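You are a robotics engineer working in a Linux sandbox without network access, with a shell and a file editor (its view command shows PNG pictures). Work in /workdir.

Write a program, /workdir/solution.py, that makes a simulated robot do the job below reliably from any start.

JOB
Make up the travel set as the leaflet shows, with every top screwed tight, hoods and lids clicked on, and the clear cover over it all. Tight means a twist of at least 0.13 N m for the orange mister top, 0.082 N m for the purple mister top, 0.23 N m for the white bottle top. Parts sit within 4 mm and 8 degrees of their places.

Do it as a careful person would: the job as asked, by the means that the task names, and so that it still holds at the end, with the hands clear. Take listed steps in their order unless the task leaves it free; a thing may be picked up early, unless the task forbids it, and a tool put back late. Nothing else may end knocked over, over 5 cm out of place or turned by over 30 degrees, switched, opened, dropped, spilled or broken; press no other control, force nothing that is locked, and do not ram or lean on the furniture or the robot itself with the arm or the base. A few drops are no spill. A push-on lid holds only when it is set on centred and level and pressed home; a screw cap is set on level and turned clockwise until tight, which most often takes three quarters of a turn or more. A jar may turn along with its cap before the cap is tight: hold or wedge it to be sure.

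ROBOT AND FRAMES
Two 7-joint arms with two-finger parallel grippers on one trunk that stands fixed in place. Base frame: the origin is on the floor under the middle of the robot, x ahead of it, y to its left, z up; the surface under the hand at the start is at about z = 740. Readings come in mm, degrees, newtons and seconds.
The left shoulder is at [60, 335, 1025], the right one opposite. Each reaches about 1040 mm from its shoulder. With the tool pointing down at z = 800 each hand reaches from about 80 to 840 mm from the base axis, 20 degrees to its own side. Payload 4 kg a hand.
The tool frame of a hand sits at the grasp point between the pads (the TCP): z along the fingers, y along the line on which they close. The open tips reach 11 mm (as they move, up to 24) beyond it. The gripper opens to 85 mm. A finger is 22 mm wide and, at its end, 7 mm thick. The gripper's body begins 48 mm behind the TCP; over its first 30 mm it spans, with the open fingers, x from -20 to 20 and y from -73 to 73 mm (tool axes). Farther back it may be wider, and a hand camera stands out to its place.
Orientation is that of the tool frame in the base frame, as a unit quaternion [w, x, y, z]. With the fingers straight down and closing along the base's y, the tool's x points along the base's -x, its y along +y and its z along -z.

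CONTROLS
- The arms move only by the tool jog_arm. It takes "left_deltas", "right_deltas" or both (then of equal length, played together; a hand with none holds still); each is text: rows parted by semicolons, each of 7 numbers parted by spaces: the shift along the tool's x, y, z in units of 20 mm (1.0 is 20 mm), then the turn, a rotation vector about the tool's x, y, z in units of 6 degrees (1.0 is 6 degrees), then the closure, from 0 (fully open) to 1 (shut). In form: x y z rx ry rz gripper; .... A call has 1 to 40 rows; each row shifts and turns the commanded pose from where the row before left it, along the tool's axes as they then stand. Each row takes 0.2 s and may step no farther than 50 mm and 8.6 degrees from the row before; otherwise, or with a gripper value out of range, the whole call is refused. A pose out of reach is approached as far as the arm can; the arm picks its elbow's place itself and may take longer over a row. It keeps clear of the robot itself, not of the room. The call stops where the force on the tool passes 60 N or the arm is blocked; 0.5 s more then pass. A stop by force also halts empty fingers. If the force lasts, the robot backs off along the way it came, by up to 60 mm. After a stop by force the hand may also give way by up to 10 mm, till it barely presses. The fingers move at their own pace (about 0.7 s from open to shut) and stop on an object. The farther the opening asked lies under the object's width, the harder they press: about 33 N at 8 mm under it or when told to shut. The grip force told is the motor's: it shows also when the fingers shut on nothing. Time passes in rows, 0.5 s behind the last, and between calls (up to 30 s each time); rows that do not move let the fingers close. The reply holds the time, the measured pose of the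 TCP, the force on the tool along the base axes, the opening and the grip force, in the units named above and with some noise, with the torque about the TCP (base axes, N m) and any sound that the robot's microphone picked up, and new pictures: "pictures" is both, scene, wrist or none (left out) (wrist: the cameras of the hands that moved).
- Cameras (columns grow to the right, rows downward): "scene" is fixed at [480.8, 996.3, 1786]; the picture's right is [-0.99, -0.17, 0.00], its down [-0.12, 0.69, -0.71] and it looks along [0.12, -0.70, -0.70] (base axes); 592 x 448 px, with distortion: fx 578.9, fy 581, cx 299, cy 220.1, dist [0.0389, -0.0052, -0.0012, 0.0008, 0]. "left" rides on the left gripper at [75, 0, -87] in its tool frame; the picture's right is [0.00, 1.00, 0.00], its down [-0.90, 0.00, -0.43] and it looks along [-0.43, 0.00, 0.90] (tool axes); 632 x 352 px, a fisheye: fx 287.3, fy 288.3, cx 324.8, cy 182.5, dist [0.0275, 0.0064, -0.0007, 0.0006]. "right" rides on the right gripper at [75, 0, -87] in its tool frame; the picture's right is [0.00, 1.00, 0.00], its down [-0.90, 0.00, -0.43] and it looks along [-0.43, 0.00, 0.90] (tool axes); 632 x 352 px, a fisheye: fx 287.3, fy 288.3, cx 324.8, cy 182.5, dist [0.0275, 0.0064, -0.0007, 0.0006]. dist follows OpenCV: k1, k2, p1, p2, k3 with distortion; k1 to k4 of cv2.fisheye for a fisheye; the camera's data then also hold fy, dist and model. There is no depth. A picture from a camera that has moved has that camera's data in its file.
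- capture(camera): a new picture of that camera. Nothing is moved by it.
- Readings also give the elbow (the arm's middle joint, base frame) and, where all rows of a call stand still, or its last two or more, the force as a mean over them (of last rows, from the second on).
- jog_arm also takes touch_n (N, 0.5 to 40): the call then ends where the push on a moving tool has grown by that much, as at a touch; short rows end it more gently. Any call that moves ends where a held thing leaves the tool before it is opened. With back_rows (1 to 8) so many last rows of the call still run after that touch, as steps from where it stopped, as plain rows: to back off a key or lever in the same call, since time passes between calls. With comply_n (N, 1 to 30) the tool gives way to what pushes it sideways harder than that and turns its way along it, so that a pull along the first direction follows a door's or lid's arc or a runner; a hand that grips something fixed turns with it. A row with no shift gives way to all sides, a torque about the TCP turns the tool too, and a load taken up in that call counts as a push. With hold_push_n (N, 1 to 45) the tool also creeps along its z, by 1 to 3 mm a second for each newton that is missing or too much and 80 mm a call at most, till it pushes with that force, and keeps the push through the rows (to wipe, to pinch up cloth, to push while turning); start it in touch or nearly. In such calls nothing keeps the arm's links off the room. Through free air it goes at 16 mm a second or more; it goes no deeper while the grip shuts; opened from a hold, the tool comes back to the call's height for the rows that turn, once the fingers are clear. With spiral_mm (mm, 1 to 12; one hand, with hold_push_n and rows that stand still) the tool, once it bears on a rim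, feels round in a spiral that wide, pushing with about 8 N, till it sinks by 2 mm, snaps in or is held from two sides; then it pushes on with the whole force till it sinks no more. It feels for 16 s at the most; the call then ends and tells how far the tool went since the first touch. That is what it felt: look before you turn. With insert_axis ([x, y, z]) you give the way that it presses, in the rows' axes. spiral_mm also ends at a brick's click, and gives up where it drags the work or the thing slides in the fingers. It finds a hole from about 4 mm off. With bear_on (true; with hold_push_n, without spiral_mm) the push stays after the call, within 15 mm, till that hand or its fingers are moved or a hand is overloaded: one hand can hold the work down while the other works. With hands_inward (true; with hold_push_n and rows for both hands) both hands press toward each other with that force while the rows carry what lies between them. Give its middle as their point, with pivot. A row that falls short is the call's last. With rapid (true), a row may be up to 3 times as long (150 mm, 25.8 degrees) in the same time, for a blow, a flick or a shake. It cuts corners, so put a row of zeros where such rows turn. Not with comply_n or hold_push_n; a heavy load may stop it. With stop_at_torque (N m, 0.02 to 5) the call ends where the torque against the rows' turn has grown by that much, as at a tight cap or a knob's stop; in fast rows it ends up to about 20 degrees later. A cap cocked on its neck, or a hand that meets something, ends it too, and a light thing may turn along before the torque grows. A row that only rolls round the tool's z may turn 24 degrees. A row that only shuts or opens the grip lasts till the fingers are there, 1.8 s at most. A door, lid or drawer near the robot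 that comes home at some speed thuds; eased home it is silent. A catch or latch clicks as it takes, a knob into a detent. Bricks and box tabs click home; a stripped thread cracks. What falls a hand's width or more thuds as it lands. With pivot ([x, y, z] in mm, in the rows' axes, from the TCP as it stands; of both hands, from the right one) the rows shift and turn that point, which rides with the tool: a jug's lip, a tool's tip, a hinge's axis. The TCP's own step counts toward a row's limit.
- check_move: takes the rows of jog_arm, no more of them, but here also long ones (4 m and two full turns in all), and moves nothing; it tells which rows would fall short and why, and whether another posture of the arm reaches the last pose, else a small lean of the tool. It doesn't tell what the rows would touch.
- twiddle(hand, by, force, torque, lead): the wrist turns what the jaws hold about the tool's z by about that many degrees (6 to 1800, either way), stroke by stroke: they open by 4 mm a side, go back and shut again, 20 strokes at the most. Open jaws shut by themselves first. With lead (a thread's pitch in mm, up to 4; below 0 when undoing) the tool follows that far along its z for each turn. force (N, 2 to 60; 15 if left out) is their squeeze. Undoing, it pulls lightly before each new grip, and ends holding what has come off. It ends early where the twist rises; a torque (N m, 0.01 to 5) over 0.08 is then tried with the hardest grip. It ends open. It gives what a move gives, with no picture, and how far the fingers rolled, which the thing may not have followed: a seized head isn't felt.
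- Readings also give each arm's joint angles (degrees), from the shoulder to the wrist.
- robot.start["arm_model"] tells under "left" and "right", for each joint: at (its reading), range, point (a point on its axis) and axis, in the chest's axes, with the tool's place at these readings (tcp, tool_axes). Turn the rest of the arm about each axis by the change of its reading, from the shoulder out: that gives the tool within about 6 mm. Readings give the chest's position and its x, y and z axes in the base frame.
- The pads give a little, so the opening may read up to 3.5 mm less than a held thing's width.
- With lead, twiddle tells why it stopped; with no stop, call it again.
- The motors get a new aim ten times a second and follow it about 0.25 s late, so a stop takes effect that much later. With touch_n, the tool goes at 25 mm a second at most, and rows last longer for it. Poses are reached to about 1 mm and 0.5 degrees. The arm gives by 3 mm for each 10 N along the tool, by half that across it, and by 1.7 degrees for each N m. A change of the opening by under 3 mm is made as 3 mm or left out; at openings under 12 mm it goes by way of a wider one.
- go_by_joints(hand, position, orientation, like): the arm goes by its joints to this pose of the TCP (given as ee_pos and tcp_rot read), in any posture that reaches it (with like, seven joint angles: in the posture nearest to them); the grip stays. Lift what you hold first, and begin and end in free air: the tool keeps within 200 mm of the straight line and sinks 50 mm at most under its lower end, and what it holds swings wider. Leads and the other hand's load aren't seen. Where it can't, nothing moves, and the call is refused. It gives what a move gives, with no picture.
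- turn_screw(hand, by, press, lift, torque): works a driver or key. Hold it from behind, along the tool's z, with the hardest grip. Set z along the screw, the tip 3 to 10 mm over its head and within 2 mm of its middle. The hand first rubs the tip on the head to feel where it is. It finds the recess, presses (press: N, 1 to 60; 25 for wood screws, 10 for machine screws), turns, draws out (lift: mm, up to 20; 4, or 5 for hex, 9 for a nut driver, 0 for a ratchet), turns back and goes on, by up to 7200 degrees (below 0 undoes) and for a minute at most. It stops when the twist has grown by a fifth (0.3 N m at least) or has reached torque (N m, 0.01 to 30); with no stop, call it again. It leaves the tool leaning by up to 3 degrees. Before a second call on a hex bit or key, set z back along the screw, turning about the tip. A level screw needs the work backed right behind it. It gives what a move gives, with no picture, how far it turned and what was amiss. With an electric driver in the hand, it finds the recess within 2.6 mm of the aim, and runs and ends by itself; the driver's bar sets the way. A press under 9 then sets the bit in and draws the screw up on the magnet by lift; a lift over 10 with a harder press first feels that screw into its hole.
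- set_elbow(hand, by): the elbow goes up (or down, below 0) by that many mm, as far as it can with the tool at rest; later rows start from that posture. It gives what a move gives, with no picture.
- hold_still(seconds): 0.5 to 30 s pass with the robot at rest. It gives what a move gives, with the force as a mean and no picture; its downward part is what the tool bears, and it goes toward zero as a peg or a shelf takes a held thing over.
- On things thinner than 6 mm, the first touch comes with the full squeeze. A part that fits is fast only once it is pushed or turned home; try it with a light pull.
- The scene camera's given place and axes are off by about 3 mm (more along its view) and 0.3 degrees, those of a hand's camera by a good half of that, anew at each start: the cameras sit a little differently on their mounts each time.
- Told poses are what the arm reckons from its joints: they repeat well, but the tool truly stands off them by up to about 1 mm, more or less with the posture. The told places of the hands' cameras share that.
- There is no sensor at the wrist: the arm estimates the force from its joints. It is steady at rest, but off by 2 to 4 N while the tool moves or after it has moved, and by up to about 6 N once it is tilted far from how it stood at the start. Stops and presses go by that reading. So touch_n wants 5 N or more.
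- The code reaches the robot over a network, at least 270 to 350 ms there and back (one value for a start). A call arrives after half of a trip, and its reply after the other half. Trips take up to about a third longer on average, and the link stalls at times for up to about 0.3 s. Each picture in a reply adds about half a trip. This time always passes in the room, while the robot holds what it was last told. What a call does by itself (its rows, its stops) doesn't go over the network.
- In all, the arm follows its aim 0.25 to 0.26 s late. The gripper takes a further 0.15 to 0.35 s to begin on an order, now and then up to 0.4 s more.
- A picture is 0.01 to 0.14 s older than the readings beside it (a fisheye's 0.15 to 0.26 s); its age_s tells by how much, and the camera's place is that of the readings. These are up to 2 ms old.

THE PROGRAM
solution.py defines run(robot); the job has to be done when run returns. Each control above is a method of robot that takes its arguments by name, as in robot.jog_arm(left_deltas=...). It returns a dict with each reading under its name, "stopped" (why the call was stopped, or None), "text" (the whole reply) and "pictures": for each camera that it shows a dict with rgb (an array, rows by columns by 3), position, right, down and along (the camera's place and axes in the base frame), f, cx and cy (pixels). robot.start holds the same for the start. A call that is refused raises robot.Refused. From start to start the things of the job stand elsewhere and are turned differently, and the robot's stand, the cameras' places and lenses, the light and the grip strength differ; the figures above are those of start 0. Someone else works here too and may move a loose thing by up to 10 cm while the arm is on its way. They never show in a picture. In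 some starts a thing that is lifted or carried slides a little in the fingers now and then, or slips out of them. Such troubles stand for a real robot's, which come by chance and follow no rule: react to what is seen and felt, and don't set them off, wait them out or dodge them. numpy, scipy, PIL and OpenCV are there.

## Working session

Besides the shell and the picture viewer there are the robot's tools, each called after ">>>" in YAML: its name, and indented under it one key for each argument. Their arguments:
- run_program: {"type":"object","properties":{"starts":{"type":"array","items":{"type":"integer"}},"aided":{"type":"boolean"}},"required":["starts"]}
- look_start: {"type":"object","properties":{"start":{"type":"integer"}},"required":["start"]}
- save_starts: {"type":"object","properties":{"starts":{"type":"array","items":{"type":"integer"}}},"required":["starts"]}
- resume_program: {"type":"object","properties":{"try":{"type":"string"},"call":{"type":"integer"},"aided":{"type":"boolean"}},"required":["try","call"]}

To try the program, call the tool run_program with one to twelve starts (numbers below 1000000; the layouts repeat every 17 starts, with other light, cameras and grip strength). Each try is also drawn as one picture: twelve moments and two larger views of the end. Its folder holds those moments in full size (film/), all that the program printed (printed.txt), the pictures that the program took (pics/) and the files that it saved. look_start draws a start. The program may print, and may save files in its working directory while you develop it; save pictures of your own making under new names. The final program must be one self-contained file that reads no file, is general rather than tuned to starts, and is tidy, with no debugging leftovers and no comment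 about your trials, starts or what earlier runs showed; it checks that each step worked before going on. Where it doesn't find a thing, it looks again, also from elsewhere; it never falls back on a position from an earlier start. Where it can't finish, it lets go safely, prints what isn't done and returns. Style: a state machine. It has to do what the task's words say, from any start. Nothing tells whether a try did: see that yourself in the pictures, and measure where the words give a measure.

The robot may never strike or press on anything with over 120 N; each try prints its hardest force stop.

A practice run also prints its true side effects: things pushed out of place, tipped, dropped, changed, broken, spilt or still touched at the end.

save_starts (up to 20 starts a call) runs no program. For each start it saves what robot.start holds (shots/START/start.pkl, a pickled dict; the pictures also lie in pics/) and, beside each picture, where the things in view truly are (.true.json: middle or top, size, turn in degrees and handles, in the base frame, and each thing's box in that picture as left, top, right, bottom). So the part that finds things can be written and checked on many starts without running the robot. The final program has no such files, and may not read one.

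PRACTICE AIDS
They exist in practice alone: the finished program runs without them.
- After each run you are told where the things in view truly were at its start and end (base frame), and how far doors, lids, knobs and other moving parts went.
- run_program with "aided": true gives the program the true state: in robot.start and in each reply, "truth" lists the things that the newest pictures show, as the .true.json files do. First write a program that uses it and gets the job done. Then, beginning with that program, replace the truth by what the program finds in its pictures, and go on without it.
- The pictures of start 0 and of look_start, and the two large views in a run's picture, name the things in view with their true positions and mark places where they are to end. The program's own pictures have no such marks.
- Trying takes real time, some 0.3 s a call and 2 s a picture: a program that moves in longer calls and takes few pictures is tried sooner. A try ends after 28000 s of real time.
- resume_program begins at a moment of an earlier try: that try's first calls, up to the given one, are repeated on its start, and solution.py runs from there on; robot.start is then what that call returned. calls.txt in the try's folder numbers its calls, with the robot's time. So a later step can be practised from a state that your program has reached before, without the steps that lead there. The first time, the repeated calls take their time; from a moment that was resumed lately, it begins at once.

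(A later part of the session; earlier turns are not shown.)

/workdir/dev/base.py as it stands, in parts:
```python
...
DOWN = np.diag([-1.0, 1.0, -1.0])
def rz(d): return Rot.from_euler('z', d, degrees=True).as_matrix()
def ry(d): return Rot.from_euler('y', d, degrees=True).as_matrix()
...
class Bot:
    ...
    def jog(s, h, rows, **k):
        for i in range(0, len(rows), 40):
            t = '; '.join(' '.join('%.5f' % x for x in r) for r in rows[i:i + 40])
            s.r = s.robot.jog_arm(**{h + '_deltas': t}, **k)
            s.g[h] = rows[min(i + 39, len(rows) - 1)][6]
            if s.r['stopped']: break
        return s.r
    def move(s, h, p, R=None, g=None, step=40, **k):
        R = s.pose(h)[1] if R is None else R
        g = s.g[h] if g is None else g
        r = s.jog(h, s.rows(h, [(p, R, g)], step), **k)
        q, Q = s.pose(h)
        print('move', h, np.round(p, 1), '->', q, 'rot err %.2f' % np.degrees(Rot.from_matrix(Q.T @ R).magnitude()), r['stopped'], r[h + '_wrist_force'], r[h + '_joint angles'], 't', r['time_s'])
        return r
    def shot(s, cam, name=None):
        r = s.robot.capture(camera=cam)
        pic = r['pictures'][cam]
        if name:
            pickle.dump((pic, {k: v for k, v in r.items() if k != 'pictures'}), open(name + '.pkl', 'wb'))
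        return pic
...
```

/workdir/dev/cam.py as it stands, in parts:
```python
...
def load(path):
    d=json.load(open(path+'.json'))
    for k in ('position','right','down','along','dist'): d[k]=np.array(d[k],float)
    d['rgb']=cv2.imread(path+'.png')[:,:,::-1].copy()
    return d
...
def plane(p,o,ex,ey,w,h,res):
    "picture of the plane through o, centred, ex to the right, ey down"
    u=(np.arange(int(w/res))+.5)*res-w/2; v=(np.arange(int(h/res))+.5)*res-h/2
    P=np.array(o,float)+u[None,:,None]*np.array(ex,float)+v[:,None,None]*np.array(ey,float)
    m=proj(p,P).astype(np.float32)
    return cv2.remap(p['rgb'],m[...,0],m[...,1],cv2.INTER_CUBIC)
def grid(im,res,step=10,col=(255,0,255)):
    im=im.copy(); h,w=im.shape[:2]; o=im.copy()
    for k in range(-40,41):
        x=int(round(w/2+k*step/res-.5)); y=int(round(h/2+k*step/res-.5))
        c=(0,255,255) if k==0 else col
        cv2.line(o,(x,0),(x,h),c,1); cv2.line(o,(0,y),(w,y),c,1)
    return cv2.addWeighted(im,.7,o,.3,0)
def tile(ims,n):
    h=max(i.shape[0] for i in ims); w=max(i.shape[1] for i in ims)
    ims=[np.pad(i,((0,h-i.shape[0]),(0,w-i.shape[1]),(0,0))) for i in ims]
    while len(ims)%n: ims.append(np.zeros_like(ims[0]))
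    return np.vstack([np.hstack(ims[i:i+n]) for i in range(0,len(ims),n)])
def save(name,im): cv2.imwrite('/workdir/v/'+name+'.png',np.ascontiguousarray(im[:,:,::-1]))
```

View /workdir/v/a.png

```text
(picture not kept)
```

```bash
cd /workdir; python3 - <<'E'
import sys; sys.path.insert(0,'/workdir/dev')
from cam import *
def L(n): return pickle.load(open(f'/workdir/runs/004_start0/{n}.pkl','rb'))[0]
up=lambda p:cv2.resize(p['rgb'][::-1,::-1],None,fx=1.5,fy=1.5,interpolation=cv2.INTER_CUBIC)
save('a',tile([up(L(n)) for n in ['c0','c3','v0','v1','p0','p1']],2))
save('b',tile([up(L(n)) for n in ['r0','r1','r2','m0','m1','s0','h0','h1']],2))
E
```

```text
(no output)
```

View /workdir/v/a.png

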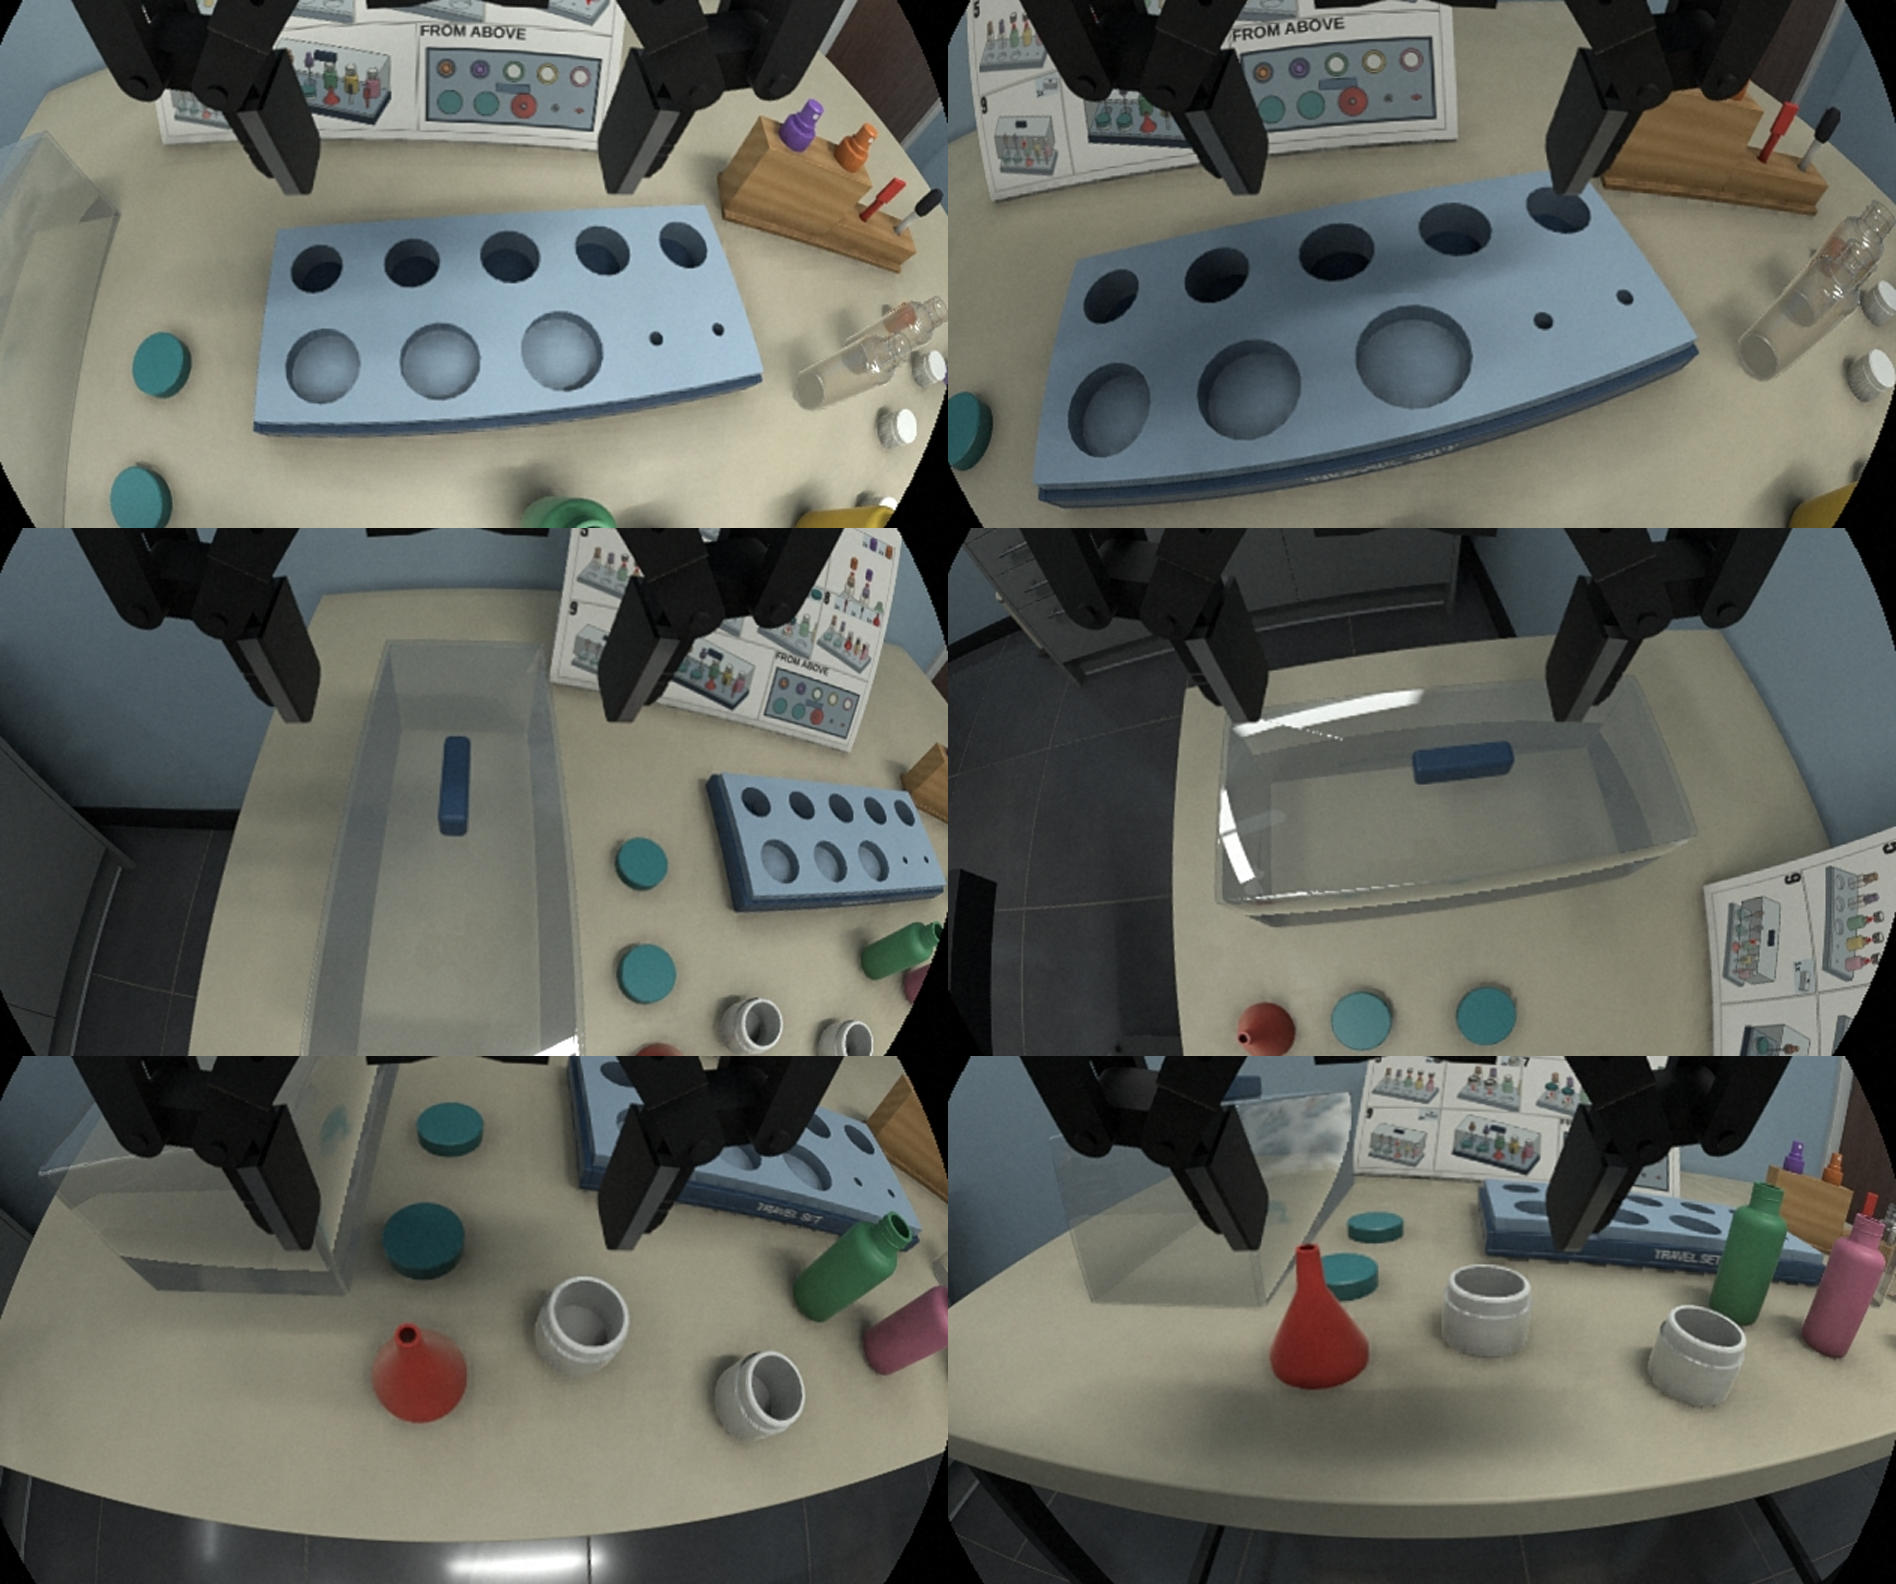

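View /workdir/v/b.png

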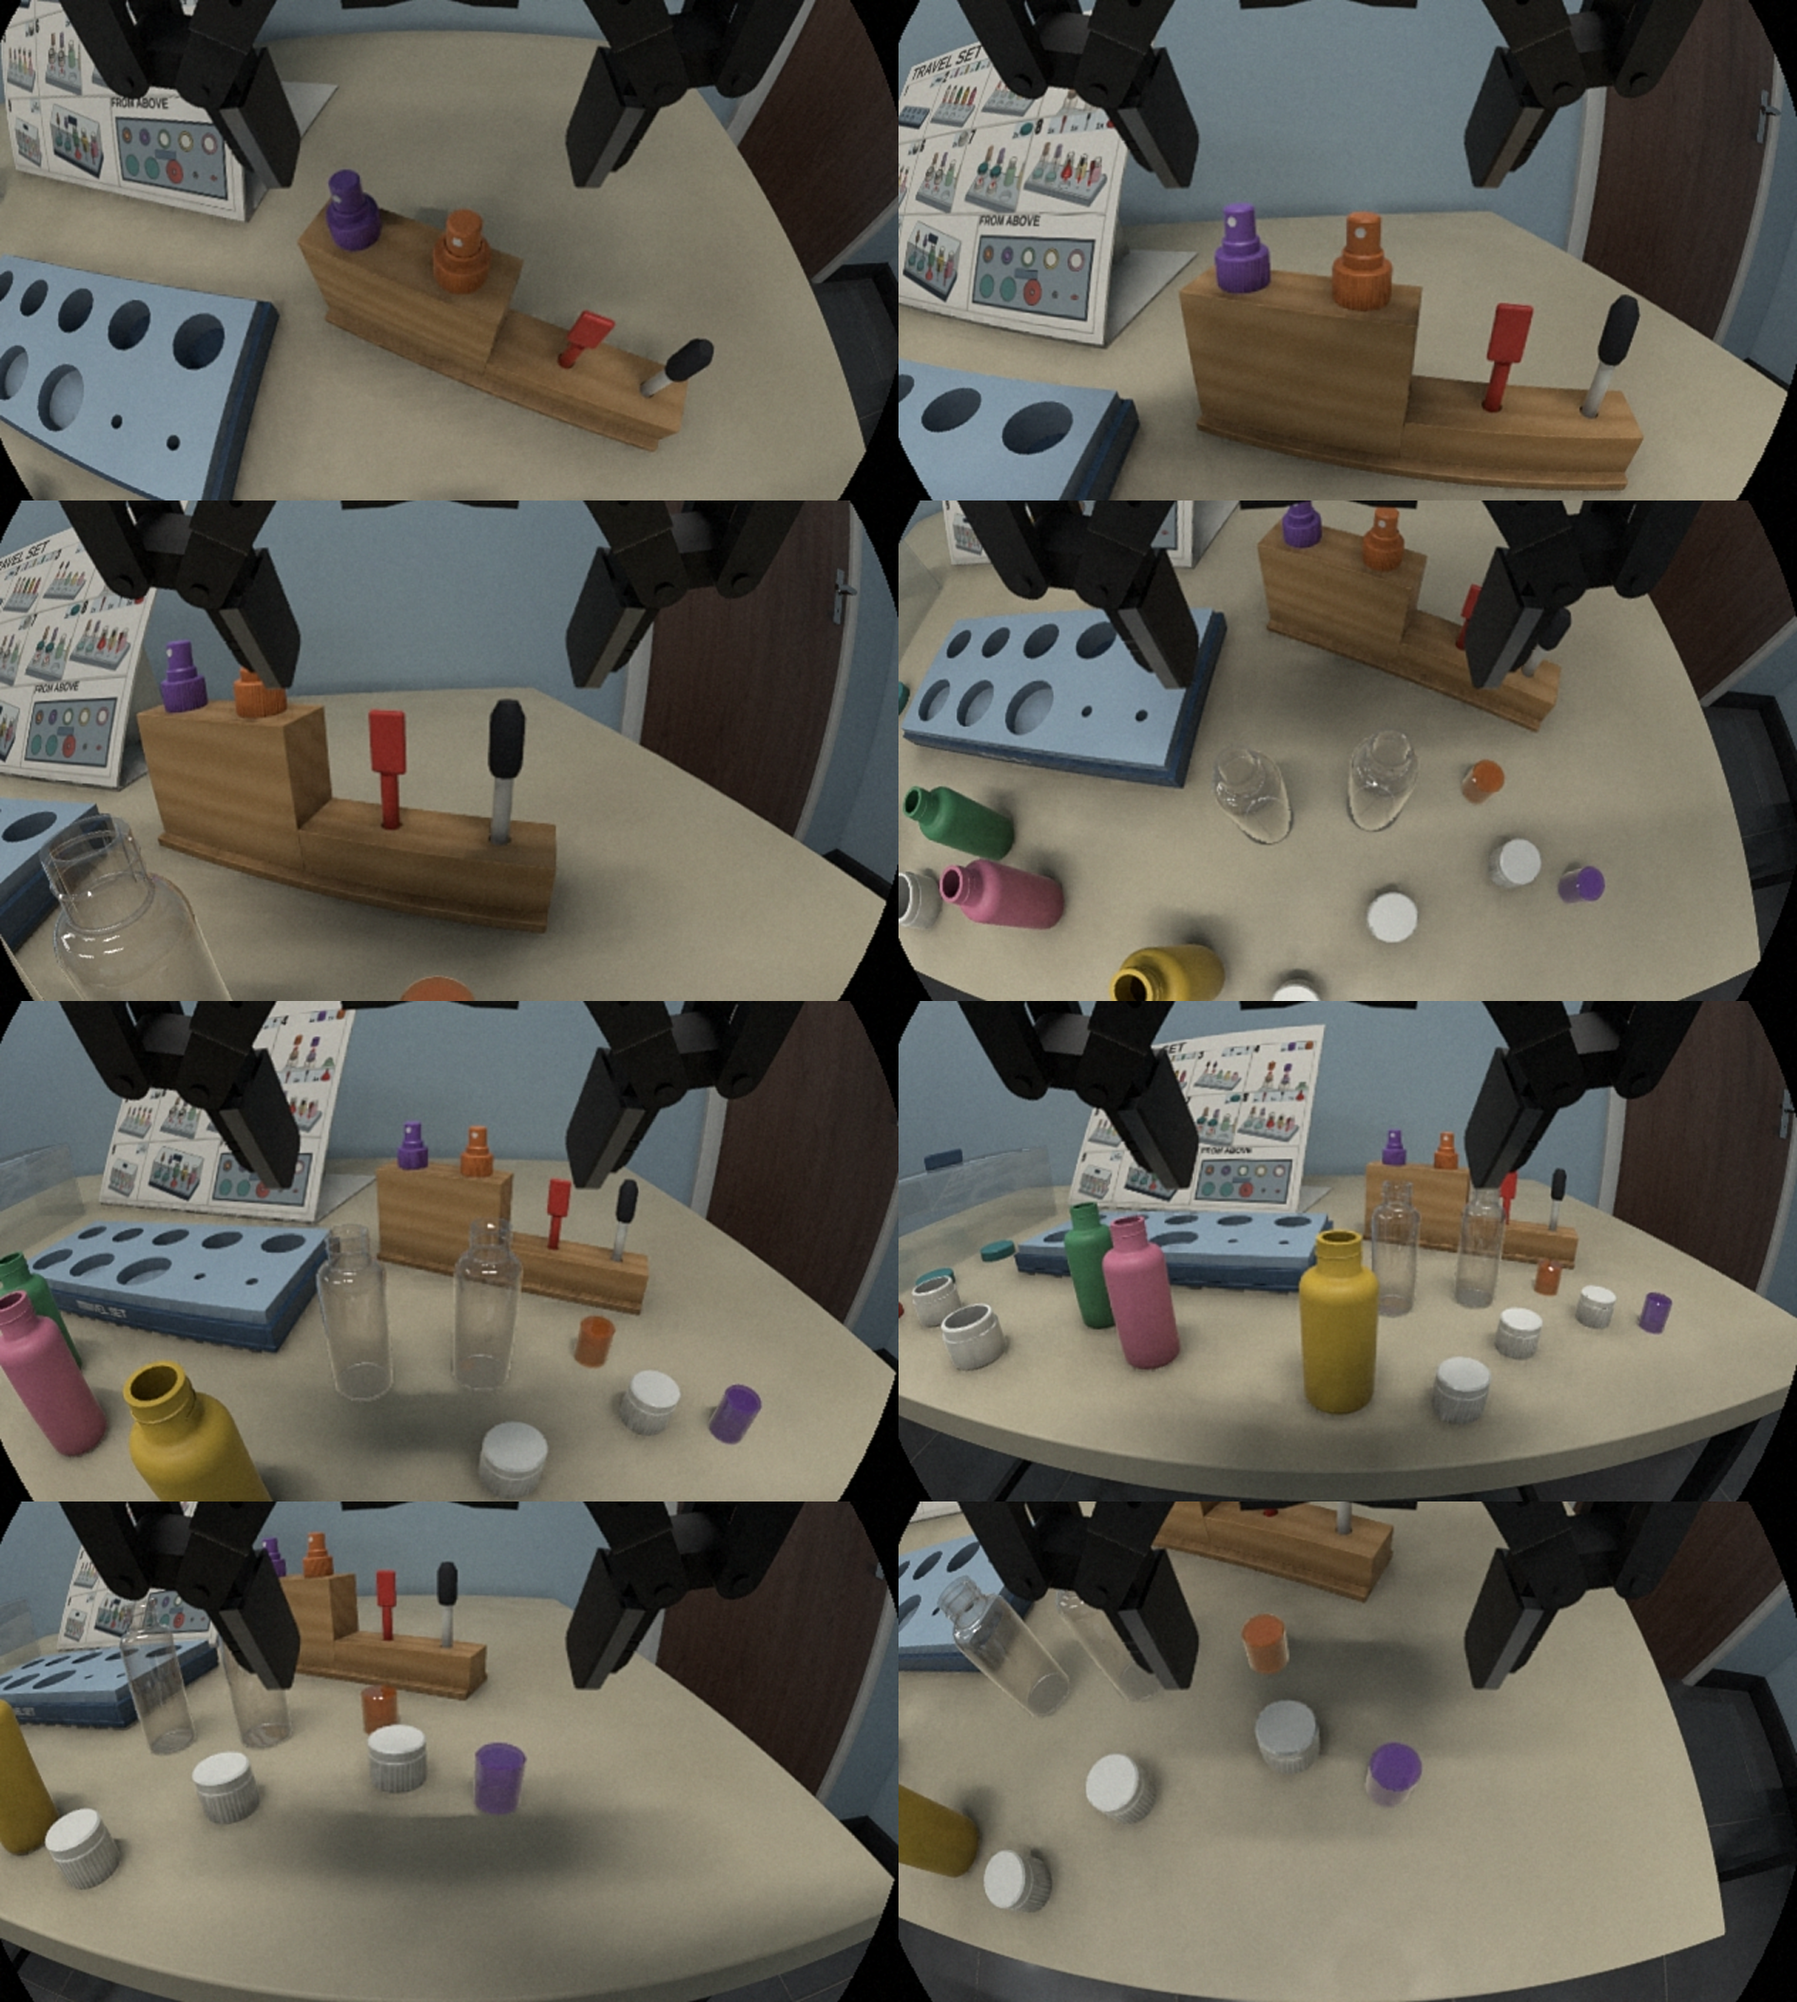

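```bash
cd /workdir; python3 - <<'E'
import sys; sys.path.insert(0,'/workdir/dev')
from cam import *
def L(n): return pickle.load(open(f'/workdir/runs/004_start0/{n}.pkl','rb'))[0]
a=np.radians(-96); ex=[np.cos(a),np.sin(a),0]; ey=[np.sin(a),-np.cos(a),0]
save('a',tile([grid(plane(L(n),[733,34,770],ex,ey,340,170,.25),.25) for n in ['c0','c4']],1))
def side(n,c,w=60,h=120,res=.17):
    p=L(n); v=np.array(c)-p['position']; v[2]=0; v/=np.linalg.norm(v)
    im=plane(p,c,[v[1],-v[0],0],[0,0,-1],w,h,res)
    return grid(np.clip(im*1.3,0,255).astype(np.uint8),res)
save('b',tile([side('s0',[536,-132,790]),side('m1',[632,-172,790]),side('r1',[773,-242,820]),side('r2',[746,-301,790]),side('r2',[725,-347,790])],5))
save('c',tile([side('p1',[563,290,770],70,80),side('p1',[584,211,770],70,80),side('h0',[581,-367,770],60,80),side('s0',[524,-192,770],60,80)],4))
E
```

```text
(no output)
```

View /workdir/v/a.png

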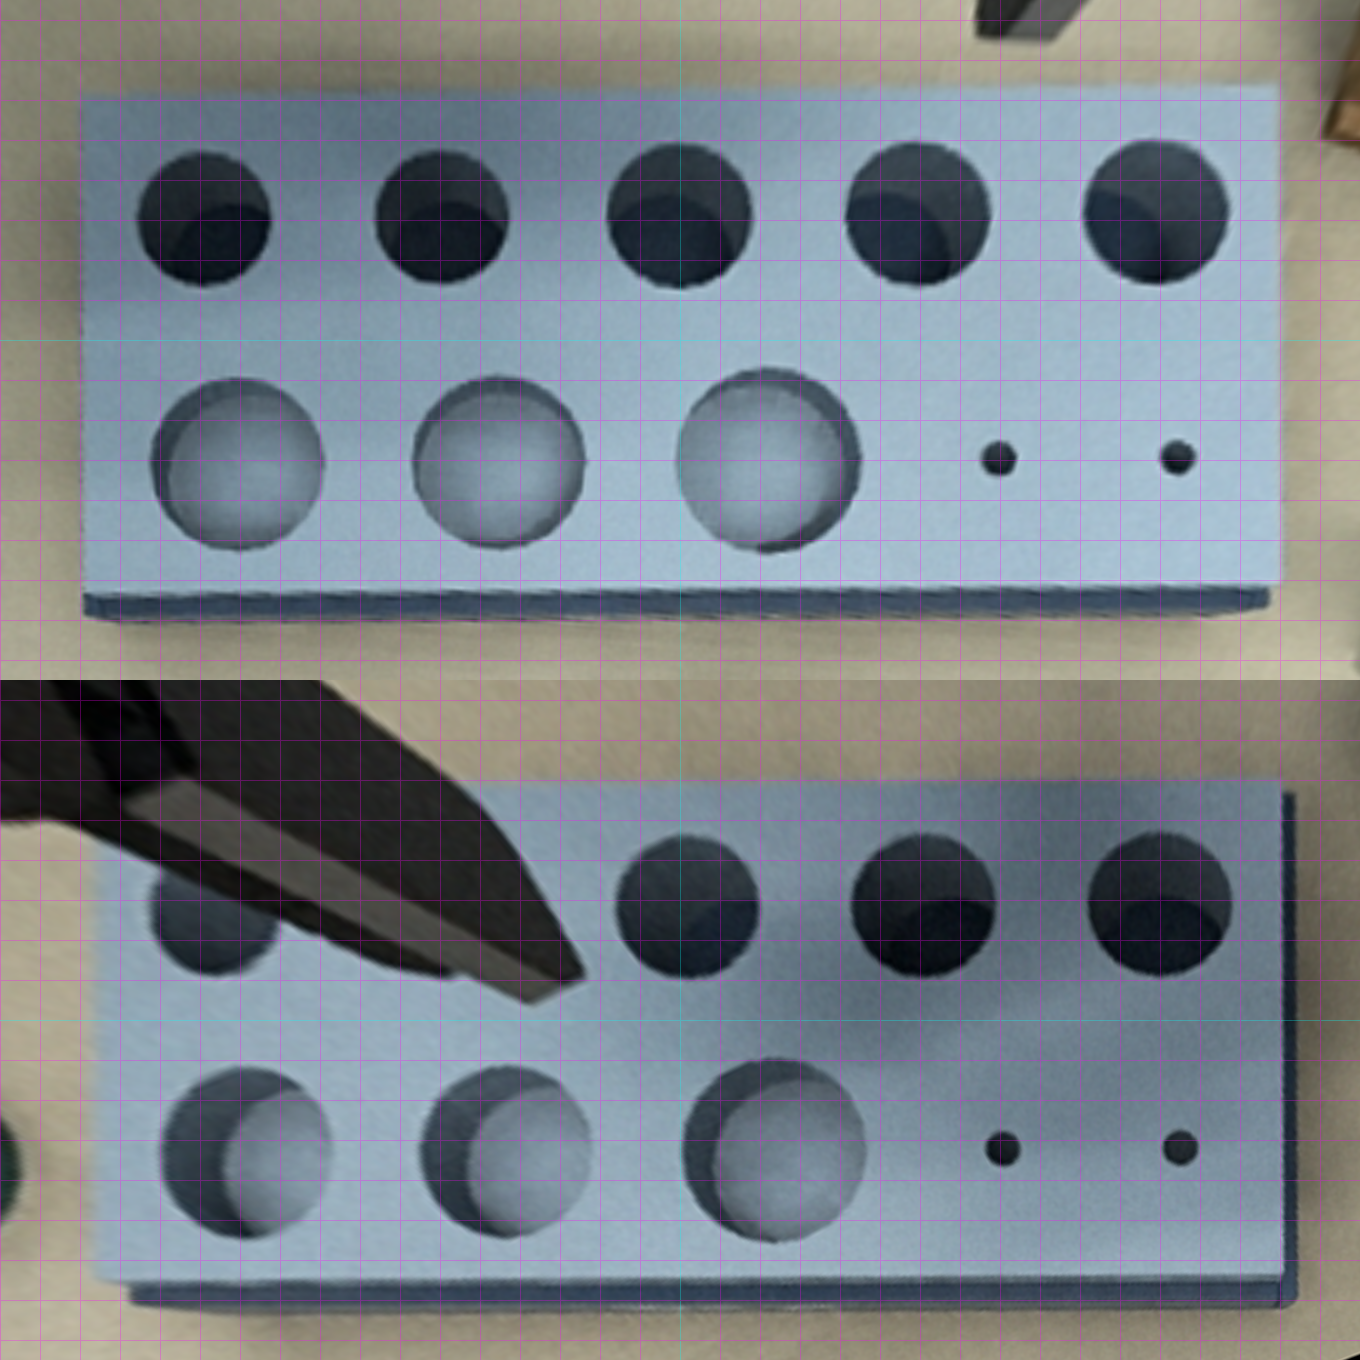

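View /workdir/v/b.png

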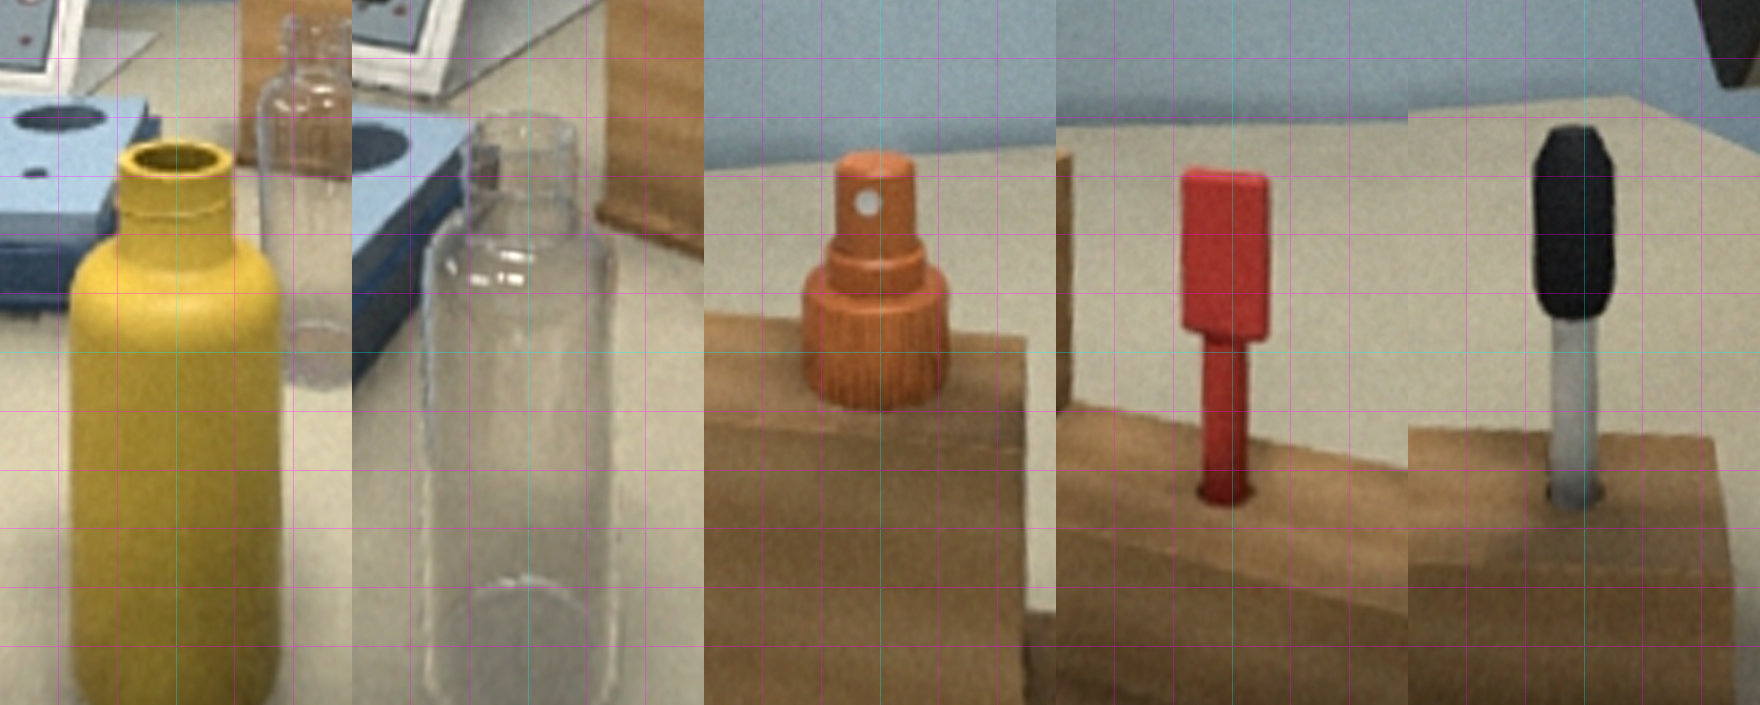

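View /workdir/v/c.png

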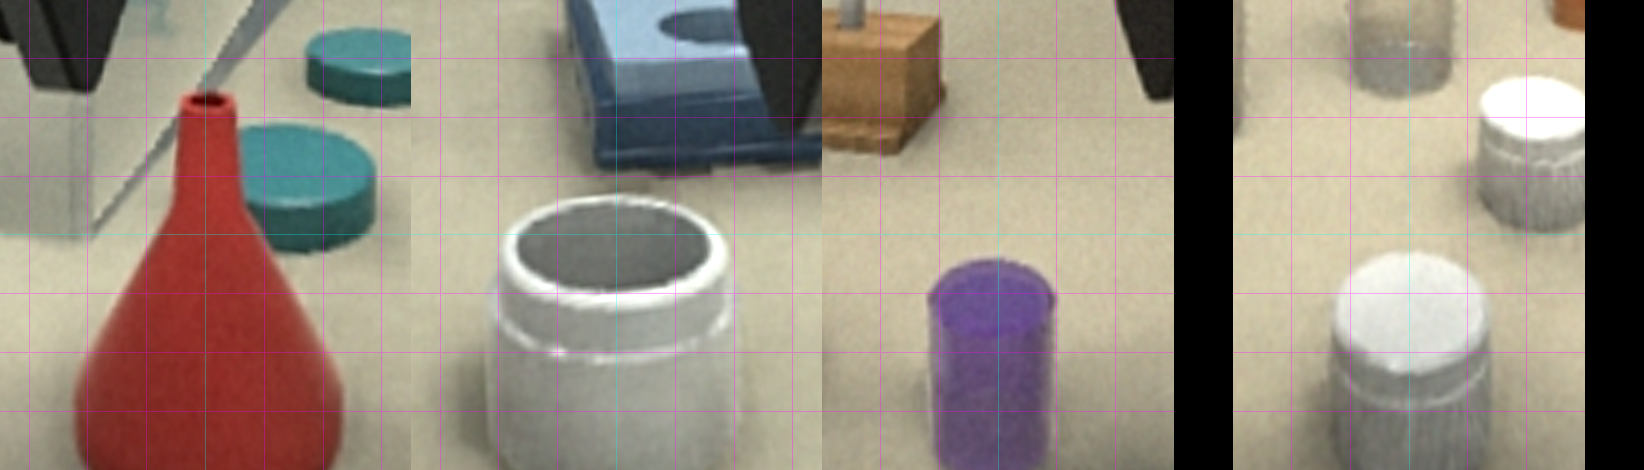

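```bash
cd /workdir; cat >> dev/base.py <<'E'

def tool(az, tilt): return rz(az) @ ry(-tilt) @ DOWN
def clos(w): return min(1.0, max(0.0, 1 - w / 85.0))
def show(b, h, tag=''):
    r = b.r
    print(tag, r['time_s'], r[h + '_ee_pos'], 'F', r[h + '_wrist_force'], 'M', r[h + '_moment'], 'open', r[h + '_opening'], r[h + '_grip_force'], r['stopped'],
          [l for l in r['text'].split('\n') if not l.startswith(('left_', 'right_', 'chest', 'time_s', 'left joints', 'right joints'))])
def truth(b, *names):
    for t in b.r.get('truth', []):
        if any(n in t['name'] for n in names): print('   truth', t['name'], t['centre'], 'yaw', t['yaw'], 'tilt', t['tilt'], t['foot_top_z'])
def grip(b, h, w):
    b.jog(h, [[0, 0, 0, 0, 0, 0, clos(w)]]); show(b, h, 'grip %.0f' % w)
def still(b, h, n=3, **k):
    return b.jog(h, [[0, 0, 0, 0, 0, 0, b.g[h]]] * n, **k)
E
cat > dev/e3.py <<'E'
def run(robot):
    b = Bot(robot); h = 'right'
    b.move('left', [480, 350, 1050], DOWN)
    R = tool(24, 25)
    at = lambda p: np.array(p, float) - R[:, 2] * 10
    b.move(h, at([536, -132, 900]), R)
    for i in range(3): still(b, h); show(b, h, 'still')
    for w in (70, 50, 30, 15, 0, 48): grip(b, h, w)
    b.move(h, at([536, -132, 850]), R)
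    b.shot(h, 'a0')
    b.move(h, at([536, -132, 796]), R, step=15)
    b.move(h, at([536, -132, 796]), R, step=15)
    grip(b, h, 30); b.shot(h, 'a1'); truth(b, 'yellow')
    b.move(h, at([536, -132, 846]), R, step=20); truth(b, 'yellow')
    b.move(h, at([757.5, -28.9, 846]), R); truth(b, 'yellow')
    b.move(h, at([757.5, -28.9, 832]), R); 
    b.shot(h, 'a2'); truth(b, 'yellow', 'case')
    b.move(h, at([757.5, -28.9, 795]), R, step=3, touch_n=6); show(b, h, 'touch')
    for i in range(3): still(b, h); show(b, h, 'still')
    b.shot(h, 'a3'); truth(b, 'yellow', 'case')
    still(b, h, 10, hold_push_n=15, spiral_mm=4, insert_axis=list(R.T @ [0, 0, -1.0])); show(b, h, 'spiral')
    b.shot(h, 'a4'); truth(b, 'yellow', 'case')
    print(b.r['text'])
    grip(b, h, 46)
    b.shot(h, 'a5'); truth(b, 'yellow', 'case')
    b.move(h, at([757.5, -28.9, 870]), R)
    b.shot(h, 'a6'); truth(b, 'yellow', 'case')
E
cat dev/base.py dev/e3.py > solution.py
```

```text
(no output)
```

>>> run_program:
  starts: [0]
  aided: true

```text
start 0: the program ran to its end; ended at 62 s after 32 calls; force stops 0; side effects: none; picture: runs/005_start0/film.png
truly, at the start (base frame, mm): travel case middle [733.0, 34.0, 755.0], turned -96.0 degrees; mister bottle middle [632.0, -172.0, 785.0], turned -102.0 degrees; mister bottle middle [641.0, -237.0, 785.0], turned -86.0 degrees; green squeeze bottle middle [606.0, 38.0, 783.0], turned -95.0 degrees; yellow squeeze bottle middle [536.0, -132.0, 783.0], turned -110.0 degrees; pink squeeze bottle middle [565.0, -18.0, 783.0], turned -95.0 degrees; cream pot middle [584.0, 211.0, 755.0], turned -81.0 degrees; cream pot middle [543.0, 115.0, 755.0], turned -74.0 degrees; travel funnel middle [563.0, 290.0, 767.0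], turned -107.0 degrees; dropper middle [725.0, -347.0, 788.0], turned -114.0 degrees; cream spatula middle [746.0, -301.0, 785.0], turned -114.0 degrees; case cover middle [734.0, 432.0, 806.0], turned -3.0 degrees; orange mister top middle [773.0, -242.0, 803.0], turned -114.0 degrees; orange mister hood middle [652.0, -306.0, 752.0], turned -89.0 degrees; purple mister top middle [796.0, -192.0, 803.0], turned -114.0 degrees; purple mister hood middle [581.0, -367.0, 752.0], turned -70.0 degrees
truly, at the end (base frame, mm): travel case middle [730.0, 34.0, 755.0], turned -97.0 degrees; mister bottle middle [632.0, -172.0, 785.0], turned -102.0 degrees; mister bottle middle [641.0, -237.0, 785.0], turned -86.0 degrees; green squeeze bottle middle [606.0, 38.0, 783.0], turned -95.0 degrees; yellow squeeze bottle middle [754.0, -28.0, 791.0], turned -111.0 degrees; pink squeeze bottle middle [565.0, -18.0, 783.0], turned -95.0 degrees; cream pot middle [584.0, 211.0, 755.0], turned -81.0 degrees; cream pot middle [543.0, 115.0, 755.0], turned -74.0 degrees; travel funnel middle [563.0, 290.0, 767.0], turned -107.0 degrees; dropper middle [725.0, -347.0, 788.0], turned -114.0 degrees; cream spatula middle [746.0, -301.0, 785.0], turned -114.0 degrees; case cover middle [734.0, 432.0, 806.0], turned -3.0 degrees; orange mister top middle [773.0, -242.0, 803.0], turned -114.0 degrees; orange mister hood middle [652.0, -306.0, 752.0], turned -89.0 degrees; purple mister top middle [796.0, -192.0, 803.0], turned -114.0 degrees; purple mister hood middle [581.0, -367.0, 752.0], turned -70.0 degrees
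7, 812.3] F [1.5, -1.1, 0.8] M [0.2, 0.23, 0.35] open 34.3 19.5 None []
still 37.4 [754.7, -30.7, 812.3] F [1.5, -1.1, 0.7] M [0.19, 0.22, 0.34] open 34.3 19.1 None []
still 38.8 [754.7, -30.7, 812.3] F [1.5, -1.0, 0.7] M [0.19, 0.23, 0.34] open 34.3 19.2 None []
   truth travel case [733.0, 34.0, 755.0] yaw -96.0 tilt 0 [740.0, 770.0]
   truth yellow squeeze bottle [758.0, -29.0, 791.0] yaw -111.0 tilt 0 [748.0, 834.0]
   truth case cover [734.0, 432.0, 806.0] yaw -3.0 tilt 0 [740.0, 872.0]
spiral 56.8 [750.5, -28.0, 811.7] F [1.6, -2.5, 5.2] M [-0.05, -0.31, 0.14] open 34.3 19.3 None ['the right tool went since the first touch: [-4.0, 2.5, -0.8]']
   truth travel case [730.0, 34.0, 755.0] yaw -97.0 tilt 0 [740.0, 770.0]
   truth yellow squeeze bottle [754.0, -27.0, 791.0] yaw -111.0 tilt 1 [748.0, 834.0]
   truth case cover [734.0, 432.0, 806.0] yaw -3.0 tilt 0 [740.0, 872.0]
time_s: 56.8
left_ee_pos: [480.3, 349.1, 1050.1]
left_tcp_rot: [-0.001, 0.0, 1.0, 0.0]
left_wrist_force: [0.2, 1.3, -1.3]
left_mean force: [0.18, 1.35, -1.13]
left_moment: [-0.46, -0.04, -0.13]
left_opening: 85.1
left_grip_force: 0.1
left_joint angles: [-27.6, 19.3, -34.8, 86.1, 11.1, 78.1, 172.0]
left_elbow: [177.0, 399.1, 1423.0]
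right_ee_pos: [750.5, -28.0, 811.7]
right_tcp_rot: [0.217, -0.199, 0.955, 0.041]
right_wrist_force: [1.6, -2.5, 5.2]
right_mean force: [1.47, -0.5, 7.5]
right_moment: [-0.05, -0.31, 0.14]
right_opening: 34.3
right_grip_force: 19.3
right_joint angles: [5.0, 65.4, -46.4, 63.4, 60.8, 46.1, 145.7]
right_elbow: [440.0, -304.1, 1204.0]
right joints allow a turn about the tool's z of: [360.0, -30.0]
the right tool went since the first touch: [-4.0, 2.5, -0.8]
chest position: [0.1, -0.0, 1024.9]
chest axes: [[1.0, 0.0, 0.0001], [0.0, 1.0, 0.0001], [-0.0001, -0.0001, 1.0]]
grip 46 59.3 [750.4, -28.1, 811.7] F [0.9, 0.0, -1.6] M [0.01, -0.13, 0.18] open 45.9 0.1 None []
   truth travel case [730.0, 34.0, 755.0] yaw -97.0 tilt 0 [740.0, 770.0]
   truth yellow squeeze bottle [754.0, -28.0, 791.0] yaw -111.0 tilt 0 [748.0, 834.0]
   truth case cover [734.0, 432.0, 806.0] yaw -3.0 tilt 0 [740.0, 872.0]
move right [753.6 -30.6 879.1] -> [750.7 -28.8 872.7] rot err 0.82 None [1.1, 0.3, -0.3] [4.4, 62.2, -50.4, 58.5, 55.5, 54.0, 152.3] t 61.1
   truth travel case [730.0, 34.0, 755.0] yaw -97.0 tilt 0 [740.0, 770.0]
   truth yellow squeeze bottle [754.0, -28.0, 791.0] yaw -111.0 tilt 0 [748.0, 834.0]
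   truth case cover [734.0, 432.0, 806.0] yaw -3.0 tilt 0 [740.0, 872.0]
```

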